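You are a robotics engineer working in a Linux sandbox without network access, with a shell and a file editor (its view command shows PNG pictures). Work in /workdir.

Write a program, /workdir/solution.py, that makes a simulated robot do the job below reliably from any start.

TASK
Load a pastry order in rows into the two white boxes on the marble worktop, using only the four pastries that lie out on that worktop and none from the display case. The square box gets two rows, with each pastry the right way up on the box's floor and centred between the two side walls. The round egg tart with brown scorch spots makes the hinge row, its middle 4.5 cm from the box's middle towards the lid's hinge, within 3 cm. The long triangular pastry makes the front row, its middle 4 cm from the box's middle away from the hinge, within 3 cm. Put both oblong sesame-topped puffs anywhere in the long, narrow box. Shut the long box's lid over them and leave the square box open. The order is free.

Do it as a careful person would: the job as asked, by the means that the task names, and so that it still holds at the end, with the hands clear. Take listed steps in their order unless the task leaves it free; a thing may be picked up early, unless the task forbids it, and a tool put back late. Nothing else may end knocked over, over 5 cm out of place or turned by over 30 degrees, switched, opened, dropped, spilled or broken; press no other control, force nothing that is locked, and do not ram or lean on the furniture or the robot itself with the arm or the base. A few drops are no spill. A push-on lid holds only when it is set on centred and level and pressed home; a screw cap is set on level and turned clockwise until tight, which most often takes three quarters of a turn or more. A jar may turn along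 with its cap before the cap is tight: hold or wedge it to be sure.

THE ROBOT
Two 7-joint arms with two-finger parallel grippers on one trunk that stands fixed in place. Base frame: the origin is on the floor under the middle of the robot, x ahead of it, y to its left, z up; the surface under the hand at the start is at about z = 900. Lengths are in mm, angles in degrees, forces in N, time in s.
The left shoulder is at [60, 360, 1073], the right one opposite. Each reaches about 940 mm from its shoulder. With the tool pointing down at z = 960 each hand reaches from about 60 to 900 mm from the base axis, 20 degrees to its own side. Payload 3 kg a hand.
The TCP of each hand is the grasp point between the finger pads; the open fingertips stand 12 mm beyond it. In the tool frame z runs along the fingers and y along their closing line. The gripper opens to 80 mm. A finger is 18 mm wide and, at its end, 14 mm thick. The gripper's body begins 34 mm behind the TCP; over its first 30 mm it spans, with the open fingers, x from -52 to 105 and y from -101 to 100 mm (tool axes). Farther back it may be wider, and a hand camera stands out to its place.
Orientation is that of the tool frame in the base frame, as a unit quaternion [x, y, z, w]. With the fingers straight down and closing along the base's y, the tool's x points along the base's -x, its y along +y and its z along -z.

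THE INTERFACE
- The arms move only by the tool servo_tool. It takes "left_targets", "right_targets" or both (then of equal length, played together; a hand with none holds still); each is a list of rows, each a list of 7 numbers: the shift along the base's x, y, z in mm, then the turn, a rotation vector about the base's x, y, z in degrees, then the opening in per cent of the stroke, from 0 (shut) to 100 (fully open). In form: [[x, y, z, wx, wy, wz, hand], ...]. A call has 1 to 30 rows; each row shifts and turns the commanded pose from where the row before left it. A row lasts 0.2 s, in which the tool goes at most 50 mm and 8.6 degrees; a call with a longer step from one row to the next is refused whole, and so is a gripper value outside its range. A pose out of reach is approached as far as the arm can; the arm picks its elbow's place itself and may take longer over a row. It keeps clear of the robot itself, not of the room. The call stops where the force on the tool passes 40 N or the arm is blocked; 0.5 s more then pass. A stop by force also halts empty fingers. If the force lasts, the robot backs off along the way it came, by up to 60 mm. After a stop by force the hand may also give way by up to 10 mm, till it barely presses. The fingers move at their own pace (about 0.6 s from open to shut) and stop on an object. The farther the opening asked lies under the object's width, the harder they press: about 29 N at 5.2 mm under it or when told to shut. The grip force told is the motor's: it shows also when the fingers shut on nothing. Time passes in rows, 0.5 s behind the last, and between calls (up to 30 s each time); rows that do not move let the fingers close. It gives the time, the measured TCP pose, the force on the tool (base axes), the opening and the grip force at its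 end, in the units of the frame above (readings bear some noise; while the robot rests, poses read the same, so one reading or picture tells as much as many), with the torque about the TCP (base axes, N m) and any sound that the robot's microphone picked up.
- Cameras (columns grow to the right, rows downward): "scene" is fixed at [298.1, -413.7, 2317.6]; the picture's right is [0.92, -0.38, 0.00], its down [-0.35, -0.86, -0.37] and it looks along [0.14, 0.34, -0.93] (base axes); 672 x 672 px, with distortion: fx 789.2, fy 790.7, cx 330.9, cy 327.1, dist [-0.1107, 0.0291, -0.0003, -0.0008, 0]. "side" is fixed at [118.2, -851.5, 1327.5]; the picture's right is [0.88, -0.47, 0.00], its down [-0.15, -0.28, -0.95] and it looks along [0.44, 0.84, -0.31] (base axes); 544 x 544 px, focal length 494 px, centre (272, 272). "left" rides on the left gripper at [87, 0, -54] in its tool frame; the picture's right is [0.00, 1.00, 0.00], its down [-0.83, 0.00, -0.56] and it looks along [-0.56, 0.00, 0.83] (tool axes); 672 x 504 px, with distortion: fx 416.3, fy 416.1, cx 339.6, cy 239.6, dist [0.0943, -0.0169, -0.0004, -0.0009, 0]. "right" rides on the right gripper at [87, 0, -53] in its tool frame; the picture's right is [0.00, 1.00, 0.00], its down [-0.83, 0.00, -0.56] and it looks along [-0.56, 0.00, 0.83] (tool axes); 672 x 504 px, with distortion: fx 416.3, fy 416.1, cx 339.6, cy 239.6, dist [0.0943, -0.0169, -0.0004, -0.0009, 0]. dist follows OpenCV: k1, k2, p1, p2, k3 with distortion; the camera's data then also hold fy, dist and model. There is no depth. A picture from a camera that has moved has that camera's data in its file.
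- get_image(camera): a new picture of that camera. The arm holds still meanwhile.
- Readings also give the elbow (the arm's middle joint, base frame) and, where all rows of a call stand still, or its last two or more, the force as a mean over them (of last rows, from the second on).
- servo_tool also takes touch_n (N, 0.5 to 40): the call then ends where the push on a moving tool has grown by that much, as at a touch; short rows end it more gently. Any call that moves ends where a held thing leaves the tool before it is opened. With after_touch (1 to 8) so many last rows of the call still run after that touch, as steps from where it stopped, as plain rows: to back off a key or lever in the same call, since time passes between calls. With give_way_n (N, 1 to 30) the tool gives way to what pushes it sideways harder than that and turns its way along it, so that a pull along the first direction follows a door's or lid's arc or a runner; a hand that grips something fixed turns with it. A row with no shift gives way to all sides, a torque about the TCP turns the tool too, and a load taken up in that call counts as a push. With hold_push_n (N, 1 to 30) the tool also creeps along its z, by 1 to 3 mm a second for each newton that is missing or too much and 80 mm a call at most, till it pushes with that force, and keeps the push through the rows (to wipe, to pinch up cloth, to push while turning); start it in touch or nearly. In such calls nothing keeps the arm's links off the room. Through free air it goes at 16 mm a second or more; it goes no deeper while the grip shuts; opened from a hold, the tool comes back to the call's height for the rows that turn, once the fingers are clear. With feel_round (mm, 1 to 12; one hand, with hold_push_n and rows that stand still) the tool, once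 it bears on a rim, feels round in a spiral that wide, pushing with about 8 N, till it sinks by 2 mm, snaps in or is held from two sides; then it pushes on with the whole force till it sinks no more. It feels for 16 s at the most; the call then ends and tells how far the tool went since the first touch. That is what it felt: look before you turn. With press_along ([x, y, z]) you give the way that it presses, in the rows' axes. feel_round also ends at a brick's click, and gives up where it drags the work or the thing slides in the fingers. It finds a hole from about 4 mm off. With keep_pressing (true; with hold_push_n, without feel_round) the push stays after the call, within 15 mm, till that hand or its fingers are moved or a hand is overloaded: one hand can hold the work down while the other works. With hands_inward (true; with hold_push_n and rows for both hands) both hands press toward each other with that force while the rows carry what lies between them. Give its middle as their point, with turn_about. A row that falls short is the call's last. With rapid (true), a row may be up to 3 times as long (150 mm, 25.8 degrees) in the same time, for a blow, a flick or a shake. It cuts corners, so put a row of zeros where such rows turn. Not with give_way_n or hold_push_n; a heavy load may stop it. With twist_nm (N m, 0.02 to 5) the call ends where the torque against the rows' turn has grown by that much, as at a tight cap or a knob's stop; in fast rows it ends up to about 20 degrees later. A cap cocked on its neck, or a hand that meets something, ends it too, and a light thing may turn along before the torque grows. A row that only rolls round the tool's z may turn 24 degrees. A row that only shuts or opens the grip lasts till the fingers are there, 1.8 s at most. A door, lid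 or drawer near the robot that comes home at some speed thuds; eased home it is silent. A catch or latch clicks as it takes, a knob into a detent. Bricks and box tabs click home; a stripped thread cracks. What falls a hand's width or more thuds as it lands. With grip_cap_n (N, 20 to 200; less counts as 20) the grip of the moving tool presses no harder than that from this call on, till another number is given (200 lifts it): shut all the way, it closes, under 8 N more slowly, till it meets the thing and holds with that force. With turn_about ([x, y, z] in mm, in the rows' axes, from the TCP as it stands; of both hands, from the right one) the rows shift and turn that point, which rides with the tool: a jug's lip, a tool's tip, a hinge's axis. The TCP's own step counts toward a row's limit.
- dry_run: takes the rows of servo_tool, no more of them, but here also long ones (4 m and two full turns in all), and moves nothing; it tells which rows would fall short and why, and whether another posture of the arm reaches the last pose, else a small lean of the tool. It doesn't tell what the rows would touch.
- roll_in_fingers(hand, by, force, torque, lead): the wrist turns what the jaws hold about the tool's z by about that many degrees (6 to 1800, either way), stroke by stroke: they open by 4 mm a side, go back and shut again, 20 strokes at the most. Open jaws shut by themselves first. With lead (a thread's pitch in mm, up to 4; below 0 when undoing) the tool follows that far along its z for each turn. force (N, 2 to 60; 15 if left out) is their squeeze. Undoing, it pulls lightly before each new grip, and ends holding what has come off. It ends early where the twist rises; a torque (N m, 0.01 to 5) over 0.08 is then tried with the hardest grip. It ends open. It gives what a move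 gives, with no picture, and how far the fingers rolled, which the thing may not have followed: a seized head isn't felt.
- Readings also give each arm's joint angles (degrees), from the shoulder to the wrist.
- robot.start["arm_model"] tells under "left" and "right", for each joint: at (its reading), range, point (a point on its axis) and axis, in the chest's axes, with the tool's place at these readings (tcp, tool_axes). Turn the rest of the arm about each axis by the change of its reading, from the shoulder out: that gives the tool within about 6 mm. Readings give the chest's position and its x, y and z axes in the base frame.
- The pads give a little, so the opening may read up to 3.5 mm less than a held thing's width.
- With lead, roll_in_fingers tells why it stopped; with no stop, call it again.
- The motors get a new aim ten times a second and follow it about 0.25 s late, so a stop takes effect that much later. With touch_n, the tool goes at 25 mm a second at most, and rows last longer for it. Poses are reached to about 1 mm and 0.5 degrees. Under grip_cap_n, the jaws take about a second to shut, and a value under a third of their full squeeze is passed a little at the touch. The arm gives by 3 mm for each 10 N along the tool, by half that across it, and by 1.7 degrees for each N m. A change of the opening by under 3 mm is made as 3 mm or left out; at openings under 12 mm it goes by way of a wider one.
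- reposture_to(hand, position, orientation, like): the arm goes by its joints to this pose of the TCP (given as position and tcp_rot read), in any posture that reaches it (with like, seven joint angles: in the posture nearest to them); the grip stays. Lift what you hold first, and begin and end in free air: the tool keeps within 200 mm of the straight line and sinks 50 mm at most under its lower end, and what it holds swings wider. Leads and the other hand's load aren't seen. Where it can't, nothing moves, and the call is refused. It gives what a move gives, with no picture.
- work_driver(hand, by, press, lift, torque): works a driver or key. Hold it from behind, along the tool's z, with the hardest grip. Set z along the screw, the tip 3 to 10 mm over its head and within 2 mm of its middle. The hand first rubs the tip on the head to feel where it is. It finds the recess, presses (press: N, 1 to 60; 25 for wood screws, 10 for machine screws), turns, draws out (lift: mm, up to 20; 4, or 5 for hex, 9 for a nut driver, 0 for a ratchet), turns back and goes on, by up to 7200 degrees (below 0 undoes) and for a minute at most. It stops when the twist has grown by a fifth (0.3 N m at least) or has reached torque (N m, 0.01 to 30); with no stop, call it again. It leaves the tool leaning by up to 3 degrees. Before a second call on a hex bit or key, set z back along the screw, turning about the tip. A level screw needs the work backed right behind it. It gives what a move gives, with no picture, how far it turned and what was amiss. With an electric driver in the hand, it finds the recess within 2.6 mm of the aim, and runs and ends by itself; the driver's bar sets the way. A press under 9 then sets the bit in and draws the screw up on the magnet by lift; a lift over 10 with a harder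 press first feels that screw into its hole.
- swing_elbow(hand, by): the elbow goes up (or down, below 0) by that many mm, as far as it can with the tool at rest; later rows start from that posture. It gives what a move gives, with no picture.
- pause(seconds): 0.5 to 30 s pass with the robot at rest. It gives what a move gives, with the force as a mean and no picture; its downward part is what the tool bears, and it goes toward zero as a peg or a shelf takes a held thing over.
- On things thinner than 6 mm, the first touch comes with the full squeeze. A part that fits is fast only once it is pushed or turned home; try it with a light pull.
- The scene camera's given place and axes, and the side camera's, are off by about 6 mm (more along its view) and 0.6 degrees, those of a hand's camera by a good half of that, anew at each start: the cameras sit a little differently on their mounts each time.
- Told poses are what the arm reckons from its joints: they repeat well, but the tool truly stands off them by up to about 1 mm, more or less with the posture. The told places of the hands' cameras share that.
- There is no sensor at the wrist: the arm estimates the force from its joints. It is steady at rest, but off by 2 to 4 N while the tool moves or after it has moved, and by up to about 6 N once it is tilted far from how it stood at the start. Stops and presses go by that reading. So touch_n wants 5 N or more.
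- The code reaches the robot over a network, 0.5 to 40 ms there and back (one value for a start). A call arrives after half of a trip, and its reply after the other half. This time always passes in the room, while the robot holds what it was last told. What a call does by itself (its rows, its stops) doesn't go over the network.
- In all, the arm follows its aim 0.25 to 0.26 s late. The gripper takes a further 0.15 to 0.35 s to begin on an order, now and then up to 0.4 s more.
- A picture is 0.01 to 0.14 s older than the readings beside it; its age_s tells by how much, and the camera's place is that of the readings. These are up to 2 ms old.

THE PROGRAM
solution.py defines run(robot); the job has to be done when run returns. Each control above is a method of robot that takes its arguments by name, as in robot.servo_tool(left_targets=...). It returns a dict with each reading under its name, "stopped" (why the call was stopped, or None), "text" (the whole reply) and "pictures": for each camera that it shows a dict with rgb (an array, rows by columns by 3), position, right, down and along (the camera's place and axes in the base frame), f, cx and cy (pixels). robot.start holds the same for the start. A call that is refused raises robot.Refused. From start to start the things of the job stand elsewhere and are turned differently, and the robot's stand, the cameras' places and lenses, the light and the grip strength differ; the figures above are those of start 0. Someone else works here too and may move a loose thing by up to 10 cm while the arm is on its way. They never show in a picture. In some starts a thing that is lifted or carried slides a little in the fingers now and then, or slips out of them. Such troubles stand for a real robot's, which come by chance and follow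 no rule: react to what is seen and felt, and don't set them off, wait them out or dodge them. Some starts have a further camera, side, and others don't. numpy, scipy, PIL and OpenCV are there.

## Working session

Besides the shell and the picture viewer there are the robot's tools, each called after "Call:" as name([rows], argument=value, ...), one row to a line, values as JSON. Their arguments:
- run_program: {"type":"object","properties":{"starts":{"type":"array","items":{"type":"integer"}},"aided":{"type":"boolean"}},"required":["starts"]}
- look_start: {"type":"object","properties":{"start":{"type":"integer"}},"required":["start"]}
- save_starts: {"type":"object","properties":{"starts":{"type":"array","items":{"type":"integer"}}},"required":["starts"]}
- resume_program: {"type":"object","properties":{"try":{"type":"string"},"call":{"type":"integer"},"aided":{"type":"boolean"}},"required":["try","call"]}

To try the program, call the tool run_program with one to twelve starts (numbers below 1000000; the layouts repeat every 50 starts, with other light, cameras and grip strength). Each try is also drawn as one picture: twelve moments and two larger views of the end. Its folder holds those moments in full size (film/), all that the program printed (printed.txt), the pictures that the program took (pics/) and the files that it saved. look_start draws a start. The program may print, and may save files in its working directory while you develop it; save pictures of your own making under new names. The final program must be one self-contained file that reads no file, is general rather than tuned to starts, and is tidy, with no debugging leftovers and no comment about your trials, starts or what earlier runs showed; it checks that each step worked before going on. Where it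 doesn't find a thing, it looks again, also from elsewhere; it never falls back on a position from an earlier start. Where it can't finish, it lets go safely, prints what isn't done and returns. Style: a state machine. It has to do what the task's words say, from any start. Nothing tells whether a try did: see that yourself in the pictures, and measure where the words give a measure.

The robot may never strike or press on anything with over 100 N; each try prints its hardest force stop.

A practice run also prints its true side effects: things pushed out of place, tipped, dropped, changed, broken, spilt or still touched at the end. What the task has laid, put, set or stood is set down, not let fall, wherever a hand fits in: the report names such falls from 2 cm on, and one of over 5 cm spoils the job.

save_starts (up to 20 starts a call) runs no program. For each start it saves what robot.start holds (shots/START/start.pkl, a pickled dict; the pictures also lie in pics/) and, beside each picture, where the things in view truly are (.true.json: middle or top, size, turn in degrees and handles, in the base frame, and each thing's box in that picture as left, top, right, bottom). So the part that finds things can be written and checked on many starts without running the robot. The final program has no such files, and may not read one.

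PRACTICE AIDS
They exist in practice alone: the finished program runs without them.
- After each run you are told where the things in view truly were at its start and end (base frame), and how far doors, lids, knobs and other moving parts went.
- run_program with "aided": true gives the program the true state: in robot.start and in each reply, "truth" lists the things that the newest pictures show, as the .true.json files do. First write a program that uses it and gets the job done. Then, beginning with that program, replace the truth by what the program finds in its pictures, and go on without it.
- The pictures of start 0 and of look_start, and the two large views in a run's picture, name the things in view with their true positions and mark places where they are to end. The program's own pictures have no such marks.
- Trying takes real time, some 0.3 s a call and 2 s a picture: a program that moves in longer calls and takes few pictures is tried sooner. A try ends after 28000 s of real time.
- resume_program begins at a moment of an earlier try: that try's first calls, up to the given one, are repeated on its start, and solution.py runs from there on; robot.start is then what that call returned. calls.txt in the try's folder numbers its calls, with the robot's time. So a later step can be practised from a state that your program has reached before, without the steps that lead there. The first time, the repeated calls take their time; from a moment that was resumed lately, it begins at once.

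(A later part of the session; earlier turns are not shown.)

Call:
run_program(starts=[52,58,59,60,61,62,63,65,66,67,68,69], aided=true)

```text
start 52: the program ran to its end; ended at 786 s after 574 calls; force stops 0; side effects: none; picture: runs/050_start52/film.png
truly, at the start (base frame, mm): portuguese egg tart middle [644.0, 502.0, 915.0], turned 82.0 degrees; four-tart box top [664.0, 340.0, 901.0], turned -176.0 degrees; curry puff middle [479.0, 437.0, 918.0], turned -88.0 degrees; sesame pork puff middle [489.0, 169.0, 919.0], turned 143.0 degrees; long puff box top [707.0, 51.0, 901.0], turned 120.0 degrees; sesame pork puff middle [554.0, -130.0, 919.0], turned -52.0 degrees; long puff box lid middle [657.0, 22.0, 1008.0], turned to 98.0 degrees (shut 0.0, open 115.0); long puff box middle [707.0, 51.0, 926.0], turned 120.0 degrees; tongs middle [636.0, -287.0, 915.0], turned 2.0 degrees; four-tart box lid middle [674.0, 209.0, 1038.0], turned to 115.0 degrees (shut 0.0, open 115.0); four-tart box middle [664.0, 340.0, 925.0], turned -176.0 degrees
truly, at the end (base frame, mm): portuguese egg tart middle [666.0, 328.0, 919.0], turned 57.0 degrees; four-tart box top [661.0, 372.0, 901.0], turned -176.0 degrees; curry puff middle [655.0, 409.0, 922.0], turned -171.0 degrees; sesame pork puff middle [686.0, 81.0, 923.0], turned 29.0 degrees; sesame pork puff middle [728.0, 18.0, 923.0], turned -152.0 degrees; long puff box lid middle [711.0, 53.0, 952.0], turned to -0.0 degrees (shut 0.0, open 115.0)
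truly, parts that move: long puff box lid turns from 0 (shut) to 115 (open) degrees: 98 at the start, -0 to 98 on the way, -0 at the end; four-tart box lid turns from 0 (shut) to 115 (open) degrees: 115 at the start, 115 to 115 on the way, 115 at the end

start 58: the program ran to its end; ended at 603 s after 471 calls; force stops 0; side effects: none; picture: runs/050_start58/film.png
truly, at the start (base frame, mm): portuguese egg tart middle [616.0, 612.0, 915.0], turned -100.0 degrees; four-tart box top [610.0, 386.0, 901.0], turned 83.0 degrees; curry puff middle [428.0, 460.0, 918.0], turned -84.0 degrees; sesame pork puff middle [508.0, -100.0, 919.0], turned -44.0 degrees; long puff box top [661.0, 152.0, 901.0], turned 22.0 degrees; sesame pork puff middle [658.0, -60.0, 919.0], turned 29.0 degrees; long puff box lid middle [640.0, 205.0, 1008.0], turned to 98.0 degrees (shut 0.0, open 115.0); four-tart box lid middle [480.0, 402.0, 1038.0], turned to 115.0 degrees (shut 0.0, open 115.0); four-tart box middle [610.0, 386.0, 925.0], turned 83.0 degrees; tongs middle [659.0, -210.0, 915.0], turned 6.0 degrees; long puff box middle [661.0, 152.0, 926.0], turned 22.0 degrees
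truly, at the end (base frame, mm): portuguese egg tart middle [567.0, 388.0, 919.0], turned 156.0 degrees; four-tart box top [610.0, 386.0, 901.0], turned 83.0 degrees; curry puff middle [649.0, 381.0, 922.0], turned -97.0 degrees; sesame pork puff middle [627.0, 141.0, 923.0], turned -68.0 degrees; sesame pork puff middle [699.0, 165.0, 923.0], turned 107.0 degrees; long puff box lid middle [662.0, 148.0, 952.0], turned to -0.0 degrees (shut 0.0, open 115.0); four-tart box lid middle [480.0, 402.0, 1038.0], turned to 115.0 degrees (shut 0.0, open 115.0)
truly, parts that move: long puff box lid turns from 0 (shut) to 115 (open) degrees: 98 at the start, -0 to 98 on the way, -0 at the end; four-tart box lid turns from 0 (shut) to 115 (open) degrees: 115 at the start, 115 to 115 on the way, 115 at the end

start 59: the program ran to its end; ended at 770 s after 604 calls; force stops 0; side effects: none; picture: runs/050_start59/film.png
truly, at the start (base frame, mm): portuguese egg tart middle [590.0, 572.0, 915.0], turned 49.0 degrees; four-tart box top [664.0, 351.0, 901.0], turned 72.0 degrees; curry puff middle [457.0, 420.0, 918.0], turned -91.0 degrees; sesame pork puff middle [673.0, 93.0, 919.0], turned -138.0 degrees; long puff box top [698.0, -77.0, 901.0], turned 6.0 degrees; sesame pork puff middle [492.0, -208.0, 919.0], turned 130.0 degrees; long puff box lid middle [692.0, -20.0, 1008.0], turned to 98.0 degrees (shut 0.0, open 115.0); four-tart box lid middle [539.0, 390.0, 1038.0], turned to 115.0 degrees (shut 0.0, open 115.0); long puff box middle [698.0, -77.0, 926.0], turned 6.0 degrees; four-tart box middle [664.0, 351.0, 925.0], turned 72.0 degrees; tongs middle [600.0, -312.0, 915.0], turned -1.0 degrees
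truly, at the end (base frame, mm): portuguese egg tart middle [621.0, 365.0, 919.0], turned -14.0 degrees; four-tart box top [664.0, 351.0, 901.0], turned 72.0 degrees; curry puff middle [702.0, 338.0, 922.0], turned -107.0 degrees; sesame pork puff middle [734.0, -73.0, 923.0], turned 97.0 degrees; sesame pork puff middle [663.0, -83.0, 923.0], turned 96.0 degrees; long puff box lid middle [699.0, -83.0, 952.0], turned to -0.0 degrees (shut 0.0, open 115.0)
truly, parts that move: long puff box lid turns from 0 (shut) to 115 (open) degrees: 98 at the start, -0 to 98 on the way, -0 at the end; four-tart box lid turns from 0 (shut) to 115 (open) degrees: 115 at the start, 115 to 115 on the way, 115 at the end

start 60: the program ran to its end; ended at 675 s after 505 calls; force stops 0; side effects: none; picture: runs/050_start60/film.png
truly, at the start (base frame, mm): portuguese egg tart middle [593.0, 569.0, 915.0], turned 107.0 degrees; four-tart box top [506.0, 330.0, 901.0], turned -2.0 degrees; curry puff middle [486.0, 546.0, 918.0], turned -84.0 degrees; sesame pork puff middle [552.0, -114.0, 919.0], turned 145.0 degrees; long puff box top [572.0, 109.0, 901.0], turned 114.0 degrees; sesame pork puff middle [402.0, -4.0, 919.0], turned 152.0 degrees; long puff box lid middle [519.0, 86.0, 1008.0], turned to 98.0 degrees (shut 0.0, open 115.0); four-tart box lid middle [511.0, 461.0, 1038.0], turned to 115.0 degrees (shut 0.0, open 115.0); long puff box middle [572.0, 109.0, 926.0], turned 114.0 degrees; four-tart box middle [506.0, 330.0, 925.0], turned -2.0 degrees; tongs middle [584.0, -269.0, 915.0], turned 6.0 degrees
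truly, at the end (base frame, mm): portuguese egg tart middle [509.0, 369.0, 919.0], turned -59.0 degrees; four-tart box top [506.0, 330.0, 901.0], turned -2.0 degrees; curry puff middle [504.0, 289.0, 922.0], turned 178.0 degrees; sesame pork puff middle [557.0, 145.0, 923.0], turned -156.0 degrees; sesame pork puff middle [584.0, 75.0, 923.0], turned 22.0 degrees; long puff box lid middle [577.0, 111.0, 952.0], turned to -0.0 degrees (shut 0.0, open 115.0); four-tart box lid middle [511.0, 461.0, 1038.0], turned to 115.0 degrees (shut 0.0, open 115.0)
truly, parts that move: long puff box lid turns from 0 (shut) to 115 (open) degrees: 98 at the start, -0 to 98 on the way, -0 at the end; four-tart box lid turns from 0 (shut) to 115 (open) degrees: 115 at the start, 115 to 115 on the way, 115 at the end

start 61: the program ran to its end; ended at 549 s after 429 calls; force stops 0; side effects: none; picture: runs/050_start61/film.png
truly, at the start (base frame, mm): portuguese egg tart middle [657.0, 243.0, 915.0], turned 12.0 degrees; four-tart box top [568.0, 17.0, 901.0], turned -97.0 degrees; curry puff middle [465.0, 323.0, 918.0], turned -97.0 degrees; sesame pork puff middle [410.0, -244.0, 919.0], turned 119.0 degrees; long puff box top [559.0, -384.0, 901.0], turned -97.0 degrees; sesame pork puff middle [352.0, -399.0, 919.0], turned 176.0 degrees; long puff box lid middle [616.0, -391.0, 1008.0], turned to 98.0 degrees (shut 0.0, open 115.0); four-tart box lid middle [698.0, 2.0, 1038.0], turned to 115.0 degrees (shut 0.0, open 115.0); four-tart box middle [568.0, 17.0, 925.0], turned -97.0 degrees; long puff box middle [559.0, -384.0, 926.0], turned -97.0 degrees; tongs middle [487.0, -603.0, 915.0], turned -7.0 degrees
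truly, at the end (base frame, mm): portuguese egg tart middle [614.0, 12.0, 919.0], turned 68.0 degrees; four-tart box top [568.0, 17.0, 901.0], turned -97.0 degrees; curry puff middle [531.0, 16.0, 922.0], turned -93.0 degrees; sesame pork puff middle [555.0, -422.0, 923.0], turned -8.0 degrees; long puff box top [559.0, -384.0, 901.0], turned -97.0 degrees; sesame pork puff middle [563.0, -348.0, 923.0], turned -8.0 degrees; long puff box lid middle [554.0, -384.0, 952.0], turned to -0.0 degrees (shut 0.0, open 115.0)
truly, parts that move: long puff box lid turns from 0 (shut) to 115 (open) degrees: 98 at the start, -0 to 98 on the way, -0 at the end; four-tart box lid turns from 0 (shut) to 115 (open) degrees: 115 at the start, 115 to 115 on the way, 115 at the end

start 62: the program ran to its end; ended at 581 s after 460 calls; force stops 0; side effects: none; picture: runs/050_start62/film.png
truly, at the start (base frame, mm): portuguese egg tart middle [711.0, 519.0, 915.0], turned 149.0 degrees; four-tart box top [600.0, 154.0, 901.0], turned 92.0 degrees; curry puff middle [517.0, 401.0, 918.0], turned -91.0 degrees; sesame pork puff middle [492.0, -27.0, 919.0], turned -76.0 degrees; sesame pork puff middle [463.0, -183.0, 919.0], turned -6.0 degrees; long puff box lid middle [606.0, -168.0, 1008.0], turned to 98.0 degrees (shut 0.0, open 115.0); four-tart box lid middle [469.0, 149.0, 1038.0], turned to 115.0 degrees (shut 0.0, open 115.0); four-tart box middle [600.0, 154.0, 925.0], turned 92.0 degrees; long puff box middle [638.0, -216.0, 926.0], turned 34.0 degrees; tongs middle [597.0, -373.0, 915.0], turned -1.0 degrees
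truly, at the end (base frame, mm): portuguese egg tart middle [556.0, 152.0, 919.0], turned -71.0 degrees; four-tart box top [600.0, 154.0, 901.0], turned 92.0 degrees; curry puff middle [638.0, 154.0, 922.0], turned -88.0 degrees; sesame pork puff middle [669.0, -193.0, 923.0], turned -56.0 degrees; sesame pork puff middle [609.0, -238.0, 923.0], turned 122.0 degrees; long puff box lid middle [641.0, -220.0, 952.0], turned to -0.0 degrees (shut 0.0, open 115.0)
truly, parts that move: long puff box lid turns from 0 (shut) to 115 (open) degrees: 98 at the start, -0 to 98 on the way, -0 at the end; four-tart box lid turns from 0 (shut) to 115 (open) degrees: 115 at the start, 115 to 115 on the way, 115 at the end

start 63: the program ran to its end; ended at 570 s after 431 calls; force stops 0; side effects: none; picture: runs/050_start63/film.png
truly, at the start (base frame, mm): portuguese egg tart middle [598.0, 542.0, 915.0], turned 179.0 degrees; four-tart box top [594.0, 278.0, 901.0], turned -165.0 degrees; curry puff middle [417.0, 493.0, 918.0], turned -88.0 degrees; sesame pork puff middle [455.0, 71.0, 919.0], turned 97.0 degrees; long puff box top [699.0, -17.0, 901.0], turned -51.0 degrees; sesame pork puff middle [450.0, -50.0, 919.0], turned 107.0 degrees; long puff box lid middle [744.0, 19.0, 1008.0], turned to 98.0 degrees (shut 0.0, open 115.0); four-tart box lid middle [627.0, 151.0, 1038.0], turned to 115.0 degrees (shut 0.0, open 115.0); four-tart box middle [594.0, 278.0, 925.0], turned -165.0 degrees; long puff box middle [699.0, -17.0, 926.0], turned -51.0 degrees; tongs middle [614.0, -262.0, 915.0], turned 2.0 degrees
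truly, at the end (base frame, mm): portuguese egg tart middle [607.0, 235.0, 919.0], turned 105.0 degrees; four-tart box top [594.0, 278.0, 901.0], turned -165.0 degrees; curry puff middle [584.0, 318.0, 922.0], turned 15.0 degrees; sesame pork puff middle [675.0, 12.0, 923.0], turned 40.0 degrees; sesame pork puff middle [720.0, -46.0, 923.0], turned 37.0 degrees; long puff box lid middle [695.0, -20.0, 952.0], turned to -0.0 degrees (shut 0.0, open 115.0)
truly, parts that move: long puff box lid turns from 0 (shut) to 115 (open) degrees: 98 at the start, -0 to 98 on the way, -0 at the end; four-tart box lid turns from 0 (shut) to 115 (open) degrees: 115 at the start, 115 to 115 on the way, 115 at the end

start 65: the program ran to its end; ended at 801 s after 588 calls; force stops 0; side effects: none; picture: runs/050_start65/film.png
truly, at the start (base frame, mm): portuguese egg tart middle [649.0, 440.0, 915.0], turned 10.0 degrees; four-tart box top [608.0, 282.0, 901.0], turned -12.0 degrees; curry puff middle [432.0, 372.0, 918.0], turned -94.0 degrees; sesame pork puff middle [543.0, -154.0, 919.0], turned 155.0 degrees; long puff box top [638.0, -6.0, 901.0], turned 96.0 degrees; sesame pork puff middle [412.0, -177.0, 919.0], turned 138.0 degrees; long puff box lid middle [581.0, -13.0, 1008.0], turned to 98.0 degrees (shut 0.0, open 115.0); four-tart box lid middle [636.0, 410.0, 1038.0], turned to 115.0 degrees (shut 0.0, open 115.0); tongs middle [544.0, -307.0, 915.0], turned -4.0 degrees; long puff box middle [638.0, -6.0, 926.0], turned 96.0 degrees; four-tart box middle [608.0, 282.0, 925.0], turned -12.0 degrees; tea bag sachet middle [707.0, 623.0, 910.0], turned -94.0 degrees
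truly, at the end (base frame, mm): portuguese egg tart middle [611.0, 294.0, 919.0], turned 133.0 degrees; four-tart box top [602.0, 251.0, 901.0], turned -13.0 degrees; curry puff middle [593.0, 211.0, 922.0], turned 167.0 degrees; sesame pork puff middle [632.0, 31.0, 923.0], turned 5.0 degrees; sesame pork puff middle [641.0, -41.0, 923.0], turned 4.0 degrees; long puff box lid middle [643.0, -6.0, 952.0], turned to -0.0 degrees (shut 0.0, open 115.0)
truly, parts that move: long puff box lid turns from 0 (shut) to 115 (open) degrees: 98 at the start, -0 to 98 on the way, -0 at the end; four-tart box lid turns from 0 (shut) to 115 (open) degrees: 115 at the start, 115 to 115 on the way, 115 at the end

start 66: the program ran to its end; ended at 701 s after 523 calls; force stops 0; side effects: none; picture: runs/050_start66/film.png
truly, at the start (base frame, mm): portuguese egg tart middle [596.0, 535.0, 915.0], turned 14.0 degrees; four-tart box top [599.0, 343.0, 901.0], turned -79.0 degrees; curry puff middle [446.0, 595.0, 918.0], turned -89.0 degrees; sesame pork puff middle [518.0, -43.0, 919.0], turned 100.0 degrees; long puff box top [638.0, 101.0, 901.0], turned 96.0 degrees; sesame pork puff middle [489.0, 120.0, 919.0], turned -1.0 degrees; long puff box lid middle [581.0, 96.0, 1008.0], turned to 98.0 degrees (shut 0.0, open 115.0); long puff box middle [638.0, 101.0, 926.0], turned 96.0 degrees; tongs middle [603.0, -250.0, 915.0], turned 1.0 degrees; four-tart box middle [599.0, 343.0, 925.0], turned -79.0 degrees; four-tart box lid middle [727.0, 369.0, 1038.0], turned to 115.0 degrees (shut 0.0, open 115.0)
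truly, at the end (base frame, mm): portuguese egg tart middle [645.0, 353.0, 919.0], turned 90.0 degrees; four-tart box top [599.0, 343.0, 901.0], turned -79.0 degrees; curry puff middle [565.0, 330.0, 922.0], turned -77.0 degrees; sesame pork puff middle [633.0, 138.0, 923.0], turned 6.0 degrees; sesame pork puff middle [642.0, 64.0, 923.0], turned -176.0 degrees; long puff box lid middle [643.0, 102.0, 952.0], turned to 0.1 degrees (shut 0.0, open 115.0)
truly, parts that move: long puff box lid turns from 0 (shut) to 115 (open) degrees: 98 at the start, 0.1 to 98 on the way, 0.1 at the end; four-tart box lid turns from 0 (shut) to 115 (open) degrees: 115 at the start, 115 to 115 on the way, 115 at the end

start 67: the program ran to its end; ended at 551 s after 431 calls; force stops 0; side effects: none; picture: runs/050_start67/film.png
truly, at the start (base frame, mm): portuguese egg tart middle [535.0, 397.0, 915.0], turned -133.0 degrees; four-tart box top [649.0, 194.0, 901.0], turned 91.0 degrees; curry puff middle [355.0, 534.0, 918.0], turned -83.0 degrees; sesame pork puff middle [506.0, -107.0, 919.0], turned -114.0 degrees; long puff box top [742.0, -157.0, 901.0], turned -83.0 degrees; sesame pork puff middle [452.0, -394.0, 919.0], turned -64.0 degrees; long puff box lid middle [799.0, -150.0, 1008.0], turned to 98.0 degrees (shut 0.0, open 115.0); four-tart box lid middle [519.0, 191.0, 1038.0], turned to 115.0 degrees (shut 0.0, open 115.0); long puff box middle [742.0, -157.0, 926.0], turned -83.0 degrees; four-tart box middle [649.0, 194.0, 925.0], turned 91.0 degrees; tongs middle [724.0, -386.0, 915.0], turned 7.0 degrees
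truly, at the end (base frame, mm): portuguese egg tart middle [604.0, 192.0, 919.0], turned 147.0 degrees; four-tart box top [649.0, 194.0, 901.0], turned 91.0 degrees; curry puff middle [686.0, 192.0, 922.0], turned -89.0 degrees; sesame pork puff middle [749.0, -192.0, 923.0], turned -173.0 degrees; long puff box top [743.0, -157.0, 901.0], turned -83.0 degrees; sesame pork puff middle [740.0, -122.0, 923.0], turned -175.0 degrees; long puff box lid middle [738.0, -158.0, 952.0], turned to -0.0 degrees (shut 0.0, open 115.0)
truly, parts that move: long puff box lid turns from 0 (shut) to 115 (open) degrees: 98 at the start, -0 to 98 on the way, -0 at the end; four-tart box lid turns from 0 (shut) to 115 (open) degrees: 115 at the start, 115 to 115 on the way, 115 at the end

start 68: the program ran to its end; ended at 593 s after 453 calls; force stops 0; side effects: none; picture: runs/050_start68/film.png
truly, at the start (base frame, mm): portuguese egg tart middle [261.0, 760.0, 915.0], turned -178.0 degrees; four-tart box top [352.0, 527.0, 901.0], turned 38.0 degrees; curry puff middle [127.0, 757.0, 918.0], turned -51.0 degrees; sesame pork puff middle [348.0, 307.0, 919.0], turned 76.0 degrees; long puff box top [564.0, 333.0, 901.0], turned -169.0 degrees; sesame pork puff middle [601.0, 146.0, 919.0], turned 119.0 degrees; long puff box lid middle [575.0, 277.0, 1008.0], turned to 98.0 degrees (shut 0.0, open 115.0); four-tart box lid middle [271.0, 631.0, 1038.0], turned to 115.0 degrees (shut 0.0, open 115.0); four-tart box middle [352.0, 527.0, 925.0], turned 38.0 degrees; long puff box middle [564.0, 333.0, 926.0], turned -169.0 degrees
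truly, at the end (base frame, mm): portuguese egg tart middle [326.0, 563.0, 919.0], turned -17.0 degrees; four-tart box top [352.0, 527.0, 901.0], turned 38.0 degrees; curry puff middle [377.0, 495.0, 922.0], turned -141.0 degrees; sesame pork puff middle [602.0, 342.0, 923.0], turned -78.0 degrees; sesame pork puff middle [528.0, 323.0, 923.0], turned 99.0 degrees; long puff box lid middle [563.0, 338.0, 952.0], turned to -0.0 degrees (shut 0.0, open 115.0); four-tart box lid middle [271.0, 631.0, 1038.0], turned to 115.0 degrees (shut 0.0, open 115.0)
truly, parts that move: long puff box lid turns from 0 (shut) to 115 (open) degrees: 98 at the start, -0 to 98 on the way, -0 at the end; four-tart box lid turns from 0 (shut) to 115 (open) degrees: 115 at the start, 115 to 115 on the way, 115 at the end

start 69: the program ran to its end; ended at 607 s after 470 calls; force stops 0; side effects: none; picture: runs/050_start69/film.png
truly, at the start (base frame, mm): portuguese egg tart middle [267.0, 730.0, 915.0], turned 33.0 degrees; four-tart box top [465.0, 539.0, 901.0], turned 42.0 degrees; curry puff middle [121.0, 732.0, 918.0], turned -49.0 degrees; sesame pork puff middle [574.0, 290.0, 919.0], turned -47.0 degrees; long puff box top [673.0, 328.0, 901.0], turned -43.0 degrees; sesame pork puff middle [484.0, 219.0, 919.0], turned 46.0 degrees; long puff box lid middle [712.0, 369.0, 1008.0], turned to 98.0 degrees (shut 0.0, open 115.0); four-tart box lid middle [376.0, 636.0, 1038.0], turned to 115.0 degrees (shut 0.0, open 115.0); four-tart box middle [465.0, 539.0, 925.0], turned 42.0 degrees; tongs middle [797.0, 134.0, 915.0], turned 41.0 degrees; long puff box middle [673.0, 328.0, 926.0], turned -43.0 degrees
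truly, at the end (base frame, mm): portuguese egg tart middle [431.0, 574.0, 919.0], turned -157.0 degrees; four-tart box top [465.0, 539.0, 901.0], turned 42.0 degrees; curry puff middle [492.0, 514.0, 922.0], turned 43.0 degrees; sesame pork puff middle [699.0, 304.0, 923.0], turned 47.0 degrees; sesame pork puff middle [647.0, 352.0, 923.0], turned 45.0 degrees; long puff box lid middle [669.0, 324.0, 952.0], turned to -0.0 degrees (shut 0.0, open 115.0); four-tart box lid middle [376.0, 635.0, 1038.0], turned to 115.0 degrees (shut 0.0, open 115.0)
truly, parts that move: long puff box lid turns from 0 (shut) to 115 (open) degrees: 98 at the start, -0 to 98 on the way, -0 at the end; four-tart box lid turns from 0 (shut) to 115 (open) degrees: 115 at the start, 115 to 115 on the way, 115 at the end
```

```bash
cd /workdir; dev/lg 050_start59 165 215 | cut -c1-170; echo; dev/lg 050_start65 295 385 | cut -c1-170; echo; grep -E "move|found" runs/050_start52/out.txt | cut -c1-220
```

```text
 ~168 r [664, 89, 989, 43, -13, 5] n 5 top 1100 off 0.2 0.2 10s gap 80.0 sq 0.1
 sight #171 ses True 1.02 [672.3 92.4 41.9] err [-0.7 -0.6 -0.1] z 919 tilt 0
 >172 r [672, 92, 950, 42, -13, 5] off 0.3 0.3 el 1 F [ 0.4 1.3 -0.4] gap 51.9 sq 0.0
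 sight #173 ses True 1.06 [672. 92.4 41.9] err [-1. -0.6 -0.1] z 919 tilt 0
 >174 r [672, 92, 950, 42, -13, 5] off 0.5 0.3 el 2 F [ 0.8 1.4 -0.5] gap 51.9 sq 0.0
GRIP call 174 t=260
 >175 r [672, 92, 920, 42, -13, 5] off 0.6 0.3 el 1 F [-0.1 0.6 0.1] gap 51.9 sq 0.1
 >178 r [672, 92, 947, 42, -13, 5] off 0.3 0.3 el 2 F [ 0.1 -1.3 -2.1] gap 47.2 sq 0.1
 sink #192 True 919.7 42.5 1.6 peak 5.9
 pinch 1.64 gap 42.5
CARRY call 197 t=281
 >198 r [672, 92, 936, 42, -13, 5] off 0.7 0.3 el 2 F [ 0.2 0.4 -2. ] gap 42.5 sq 1.6
 track #199 True 0.10 z 925 tilt 0 err [-1. 2.3 -1.1] z 932 tilt 15
PUT_BACK call 199 t=282
 >200 r [672, 92, 923, 42, -13, 5] off 0.7 0.3 el 2 F [ 0.6 0.3 -0.2] gap 42.1 sq 1.8
RELEASE call 200 t=284
 >203 r [672, 92, 953, 42, -13, 5] off 0.5 0.3 el 3 F [ 0.3 -1.2 -1.5] gap 52.3 sq 0.0
 >204 r [663, 89, 992, 42, -13, 5] off 0.5 0.3 el 3 F [-0.4 -1.1 -2. ] gap 52.3 sq 0.1
LOCATE call 204 t=289
 ~206 r [664, 79, 1034, 60, 5, 0] n 1 top 1034 off 0.3 0.1 3s gap 52.3 sq 0.1
 sight #209 ses True 0.93 [672.5 88.6 43.1] err [-0.5 -1.4 0.1] z 919 tilt 0
CHOOSE call 209 t=294
 move sesame puff LIFT left (0, 0) cost 0.9 0.3 [672.5 88.6 43.1] -> [627.5 90.1 43.1] cpu 19
APPROACH call 209 t=294

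 lid #295 1 [-0.0] err [-0.6 0.1 -0.3] z 901 tilt 0
CHOOSE call 295 t=411
 move triangular pastry boxed left (-5, 5) cost 2.0 8.1 [431.6 371.9 265. ] -> [604.6 261.1 347.7] cpu 1
APPROACH call 295 t=411
 ~302 r [350, -650, 1360, -45, 13, 0] n 6 top 1360 off 0.5 0.2 11s gap 80.0 sq 0.1
 ~307 l [429, 375, 986, 88, -5, 5] n 4 top 1266 off 0.8 0.2 7s gap 80.0 sq 0.0
 sight #308 tri True 0.70 [432.2 371.5 265.8] err [ 0.2 -0.5 -0.2] z 918 tilt 0
 >309 l [433, 377, 946, 89, -5, 5] off 0.3 0.3 el 3 F [-2.5 -1.6 -0.6] gap 80.0 sq 0.1
 sight #310 tri True 0.79 [432. 372. 265.4] err [-0. -0. -0.6] z 918 tilt 0
 >311 l [432, 378, 946, 89, -5, 5] off 0.7 0.4 el 3 F [-1.2 -0.9 -0.7] gap 80.0 sq 0.1
GRIP call 311 t=432
 >312 l [432, 378, 916, 89, -5, 5] off 0.8 0.5 el 3 F [-1.3 1.7 3.9] gap 80.0 sq 0.0
 >315 l [432, 378, 943, 89, -5, 5] off 0.7 0.1 el 4 F [ 0. 0.9 -1.9] gap 75.0 sq 0.1
 sink #327 False 925.5 65.4 1.3 peak 15.4
RELEASE call 327 t=447
 >330 l [432, 378, 950, 89, -5, 5] off 0.9 0.3 el 4 F [-1.3 1.4 -1.7] gap 77.4 sq 0.0
 >331 l [429, 375, 990, 89, -5, 5] off 0.6 0.3 el 6 F [-1.9 1.2 -1.3] gap 77.4 sq 0.1
LOCATE call 331 t=453
 ~333 l [417, 358, 1031, 90, 5, 0] n 1 top 1031 off 0.5 0.2 2s gap 77.4 sq 0.0
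 sight #336 tri True 0.30 [434.4 372.4 267.3] err [-2.6 0.4 -0.7] z 918 tilt 0
CHOOSE call 336 t=457
 move triangular pastry boxed left (8, -5) cost 3.6 8.7 [434.4 372.4 267.3] -> [604.6 261.1 527.7] cpu 1
APPROACH call 336 t=457
 ~340 l [431, 373, 985, -89, 8, -5] n 3 top 1016 off 0.3 0.3 9s gap 77.4 sq 0.0
 sight #341 tri True 0.69 [435.5 373. 267.7] err [-1.5 1. -0.3] z 918 tilt 0
 >342 l [436, 379, 946, -89, 8, -5] off 0.2 0.3 el 2 F [-1.3 0.5 -0.7] gap 77.4 sq 0.1
 sight #343 tri True 0.70 [436.2 372.9 267.7] err [-0.8 0.9 -0.3] z 918 tilt 0
 >344 l [436, 379, 946, -89, 8, -5] off 0.7 0.3 el 2 F [-1.1 0.6 -0.8] gap 77.4 sq 0.2
GRIP call 344 t=468
 STOP stopped in row 5 (left hand): the force on the tool changed by as much as was asked; the c
 >345 l [436, 379, 916, -89, 8, -5] off 1.9 0.2 el 1 F [-1.3 0.2 0.1] gap 77.4 sq 0.1
 >348 l [437, 379, 945, -89, 8, -5] off 0.7 0.2 el 3 F [-1.7 0.3 -1.8] gap 75.0 sq 0.0
 STOP stopped in row 1 (left hand): the held thing left the tool; the commanded pose is now the
 sink #364 True 917.7 66.8 2.0 peak 10.3
 pinch 2.28 gap 66.8
CARRY call 369 t=491
 >370 l [436, 379, 932, -89, 8, -5] off 0.3 0.3 el 1 F [-0.7 1.2 -0.7] gap 67.0 sq 2.9
 track #371 True 0.96 z 932 tilt 0 err [-3.7 -0.7 -3.3] z 933 tilt 1
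 >372 l [433, 373, 985, -89, 8, -5] off 0.8 0.3 el 4 F [-2.4 -0.3 -1.4] gap 66.8 sq 3.3
 track #373 True 0.94 z 985 tilt 0 err [-4.5 -1.1 -3.1] z 986 tilt 1
 ~375 l [468, 336, 998, -110, 8, -5] n 1 top 998 off 0.4 0.2 2s gap 66.8 sq 3.0
 track #376 True 0.89 z 998 tilt 0 err [-3.7 1.1 -2.4] z 999 tilt 1
 ~378 l [488, 315, 1005, -122, 8, -5] n 1 top 1005 off 0.7 0.2 2s gap 67.0 sq 2.9
 track #379 True 0.88 z 1005 tilt 0 err [-3.5 1.5 -2.5] z 1006 tilt 1
 ~381 l [610, 260, 1003, -189, 8, -5] n 1 top 1003 off 0.1 0.2 4s gap 67.0 sq 2.9
SET_DOWN call 381 t=504
 track #382 True 0.74 z 1003 tilt 1 err [ 0.7 3.8 -2.8] z 1004 tilt 1
 in_place #382 True 0.47 [-0.5 1. -0.1] err [ 0.6 0.5 -0.4] z 901 tilt 0
 >383 l [609, 261, 1003, -189, 8, -5] off 0.4 0.4 el 0 F [0.5 2.1 1.2] gap 67.0 sq 3.1
 >384 l [609, 261, 953, -189, 8, -5] off 0.3 0.3 el 1 F [-1.6 0. -0.7] gap 67.0 sq 3.0
 track #385 True 0.78 z 953 tilt 0 err [ 1. 4.3 -2.3] z 954 tilt 1

  found [('egg', [645.0, 501.0, -0.0]), ('ses', [554.0, -133.0, -51.0]), ('ses', [488.0, 169.0, -37.0]), ('tri', [479.0, 435.0, 271.0])] [array([665.2, 337.3, 184.2]), array([707.3,  49.5, 119.9])] 1379 [(array([ 3.3,  0
  found [('egg', [645.0, 502.0, -0.0]), ('ses', [488.0, 169.0, -38.0]), ('ses', [554.0, -133.0, -51.0]), ('tri', [479.0, 435.0, 271.0])] [array([664.8, 337.8, 184.2]), array([706.8,  49. , 119.6])] 1385 [(array([ 3.3,  0
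  move sesame puff boxed left (-13, 0) cost 0.2 7.9 [ 554.1 -133.4  -51.2] -> [725.1  16.9 209.6] cpu 13
  move triangular pastry boxed left (0, 0) cost 0.5 5.3 [479.2 435.4 271.1] -> [663.2 358.8 184.2] cpu 5
  move triangular pastry DRAG left (-5, 0) cost 0.8 3.0 [518.7 357.9 273.1] -> [487.6 453.  273.1] cpu 16
  move triangular pastry DRAG left (-5, 0) cost 0.8 3.0 [510.6 384.3 273.4] -> [488.4 450.7 273.4] cpu 17
  move triangular pastry boxed left (-5, 0) cost 0.5 6.6 [494.3 448.9 272.3] -> [663.2 358.8 184.2] cpu 5
  move triangular pastry PUSH left (-5, 0) cost 2.4 0.0 [663.  361.1 187.5] -> [662.1 380.8 184.4] cpu 5
  move egg tart boxed left (-13, 0) cost 0.1 4.6 [645.  501.5  -0.2] -> [667.9 293.8 274.4] cpu 6
  move sesame puff boxed left (-13, 0) cost 0.2 7.9 [487.6 169.1 -38.2] -> [688.1  81.5 209.6] cpu 3
```

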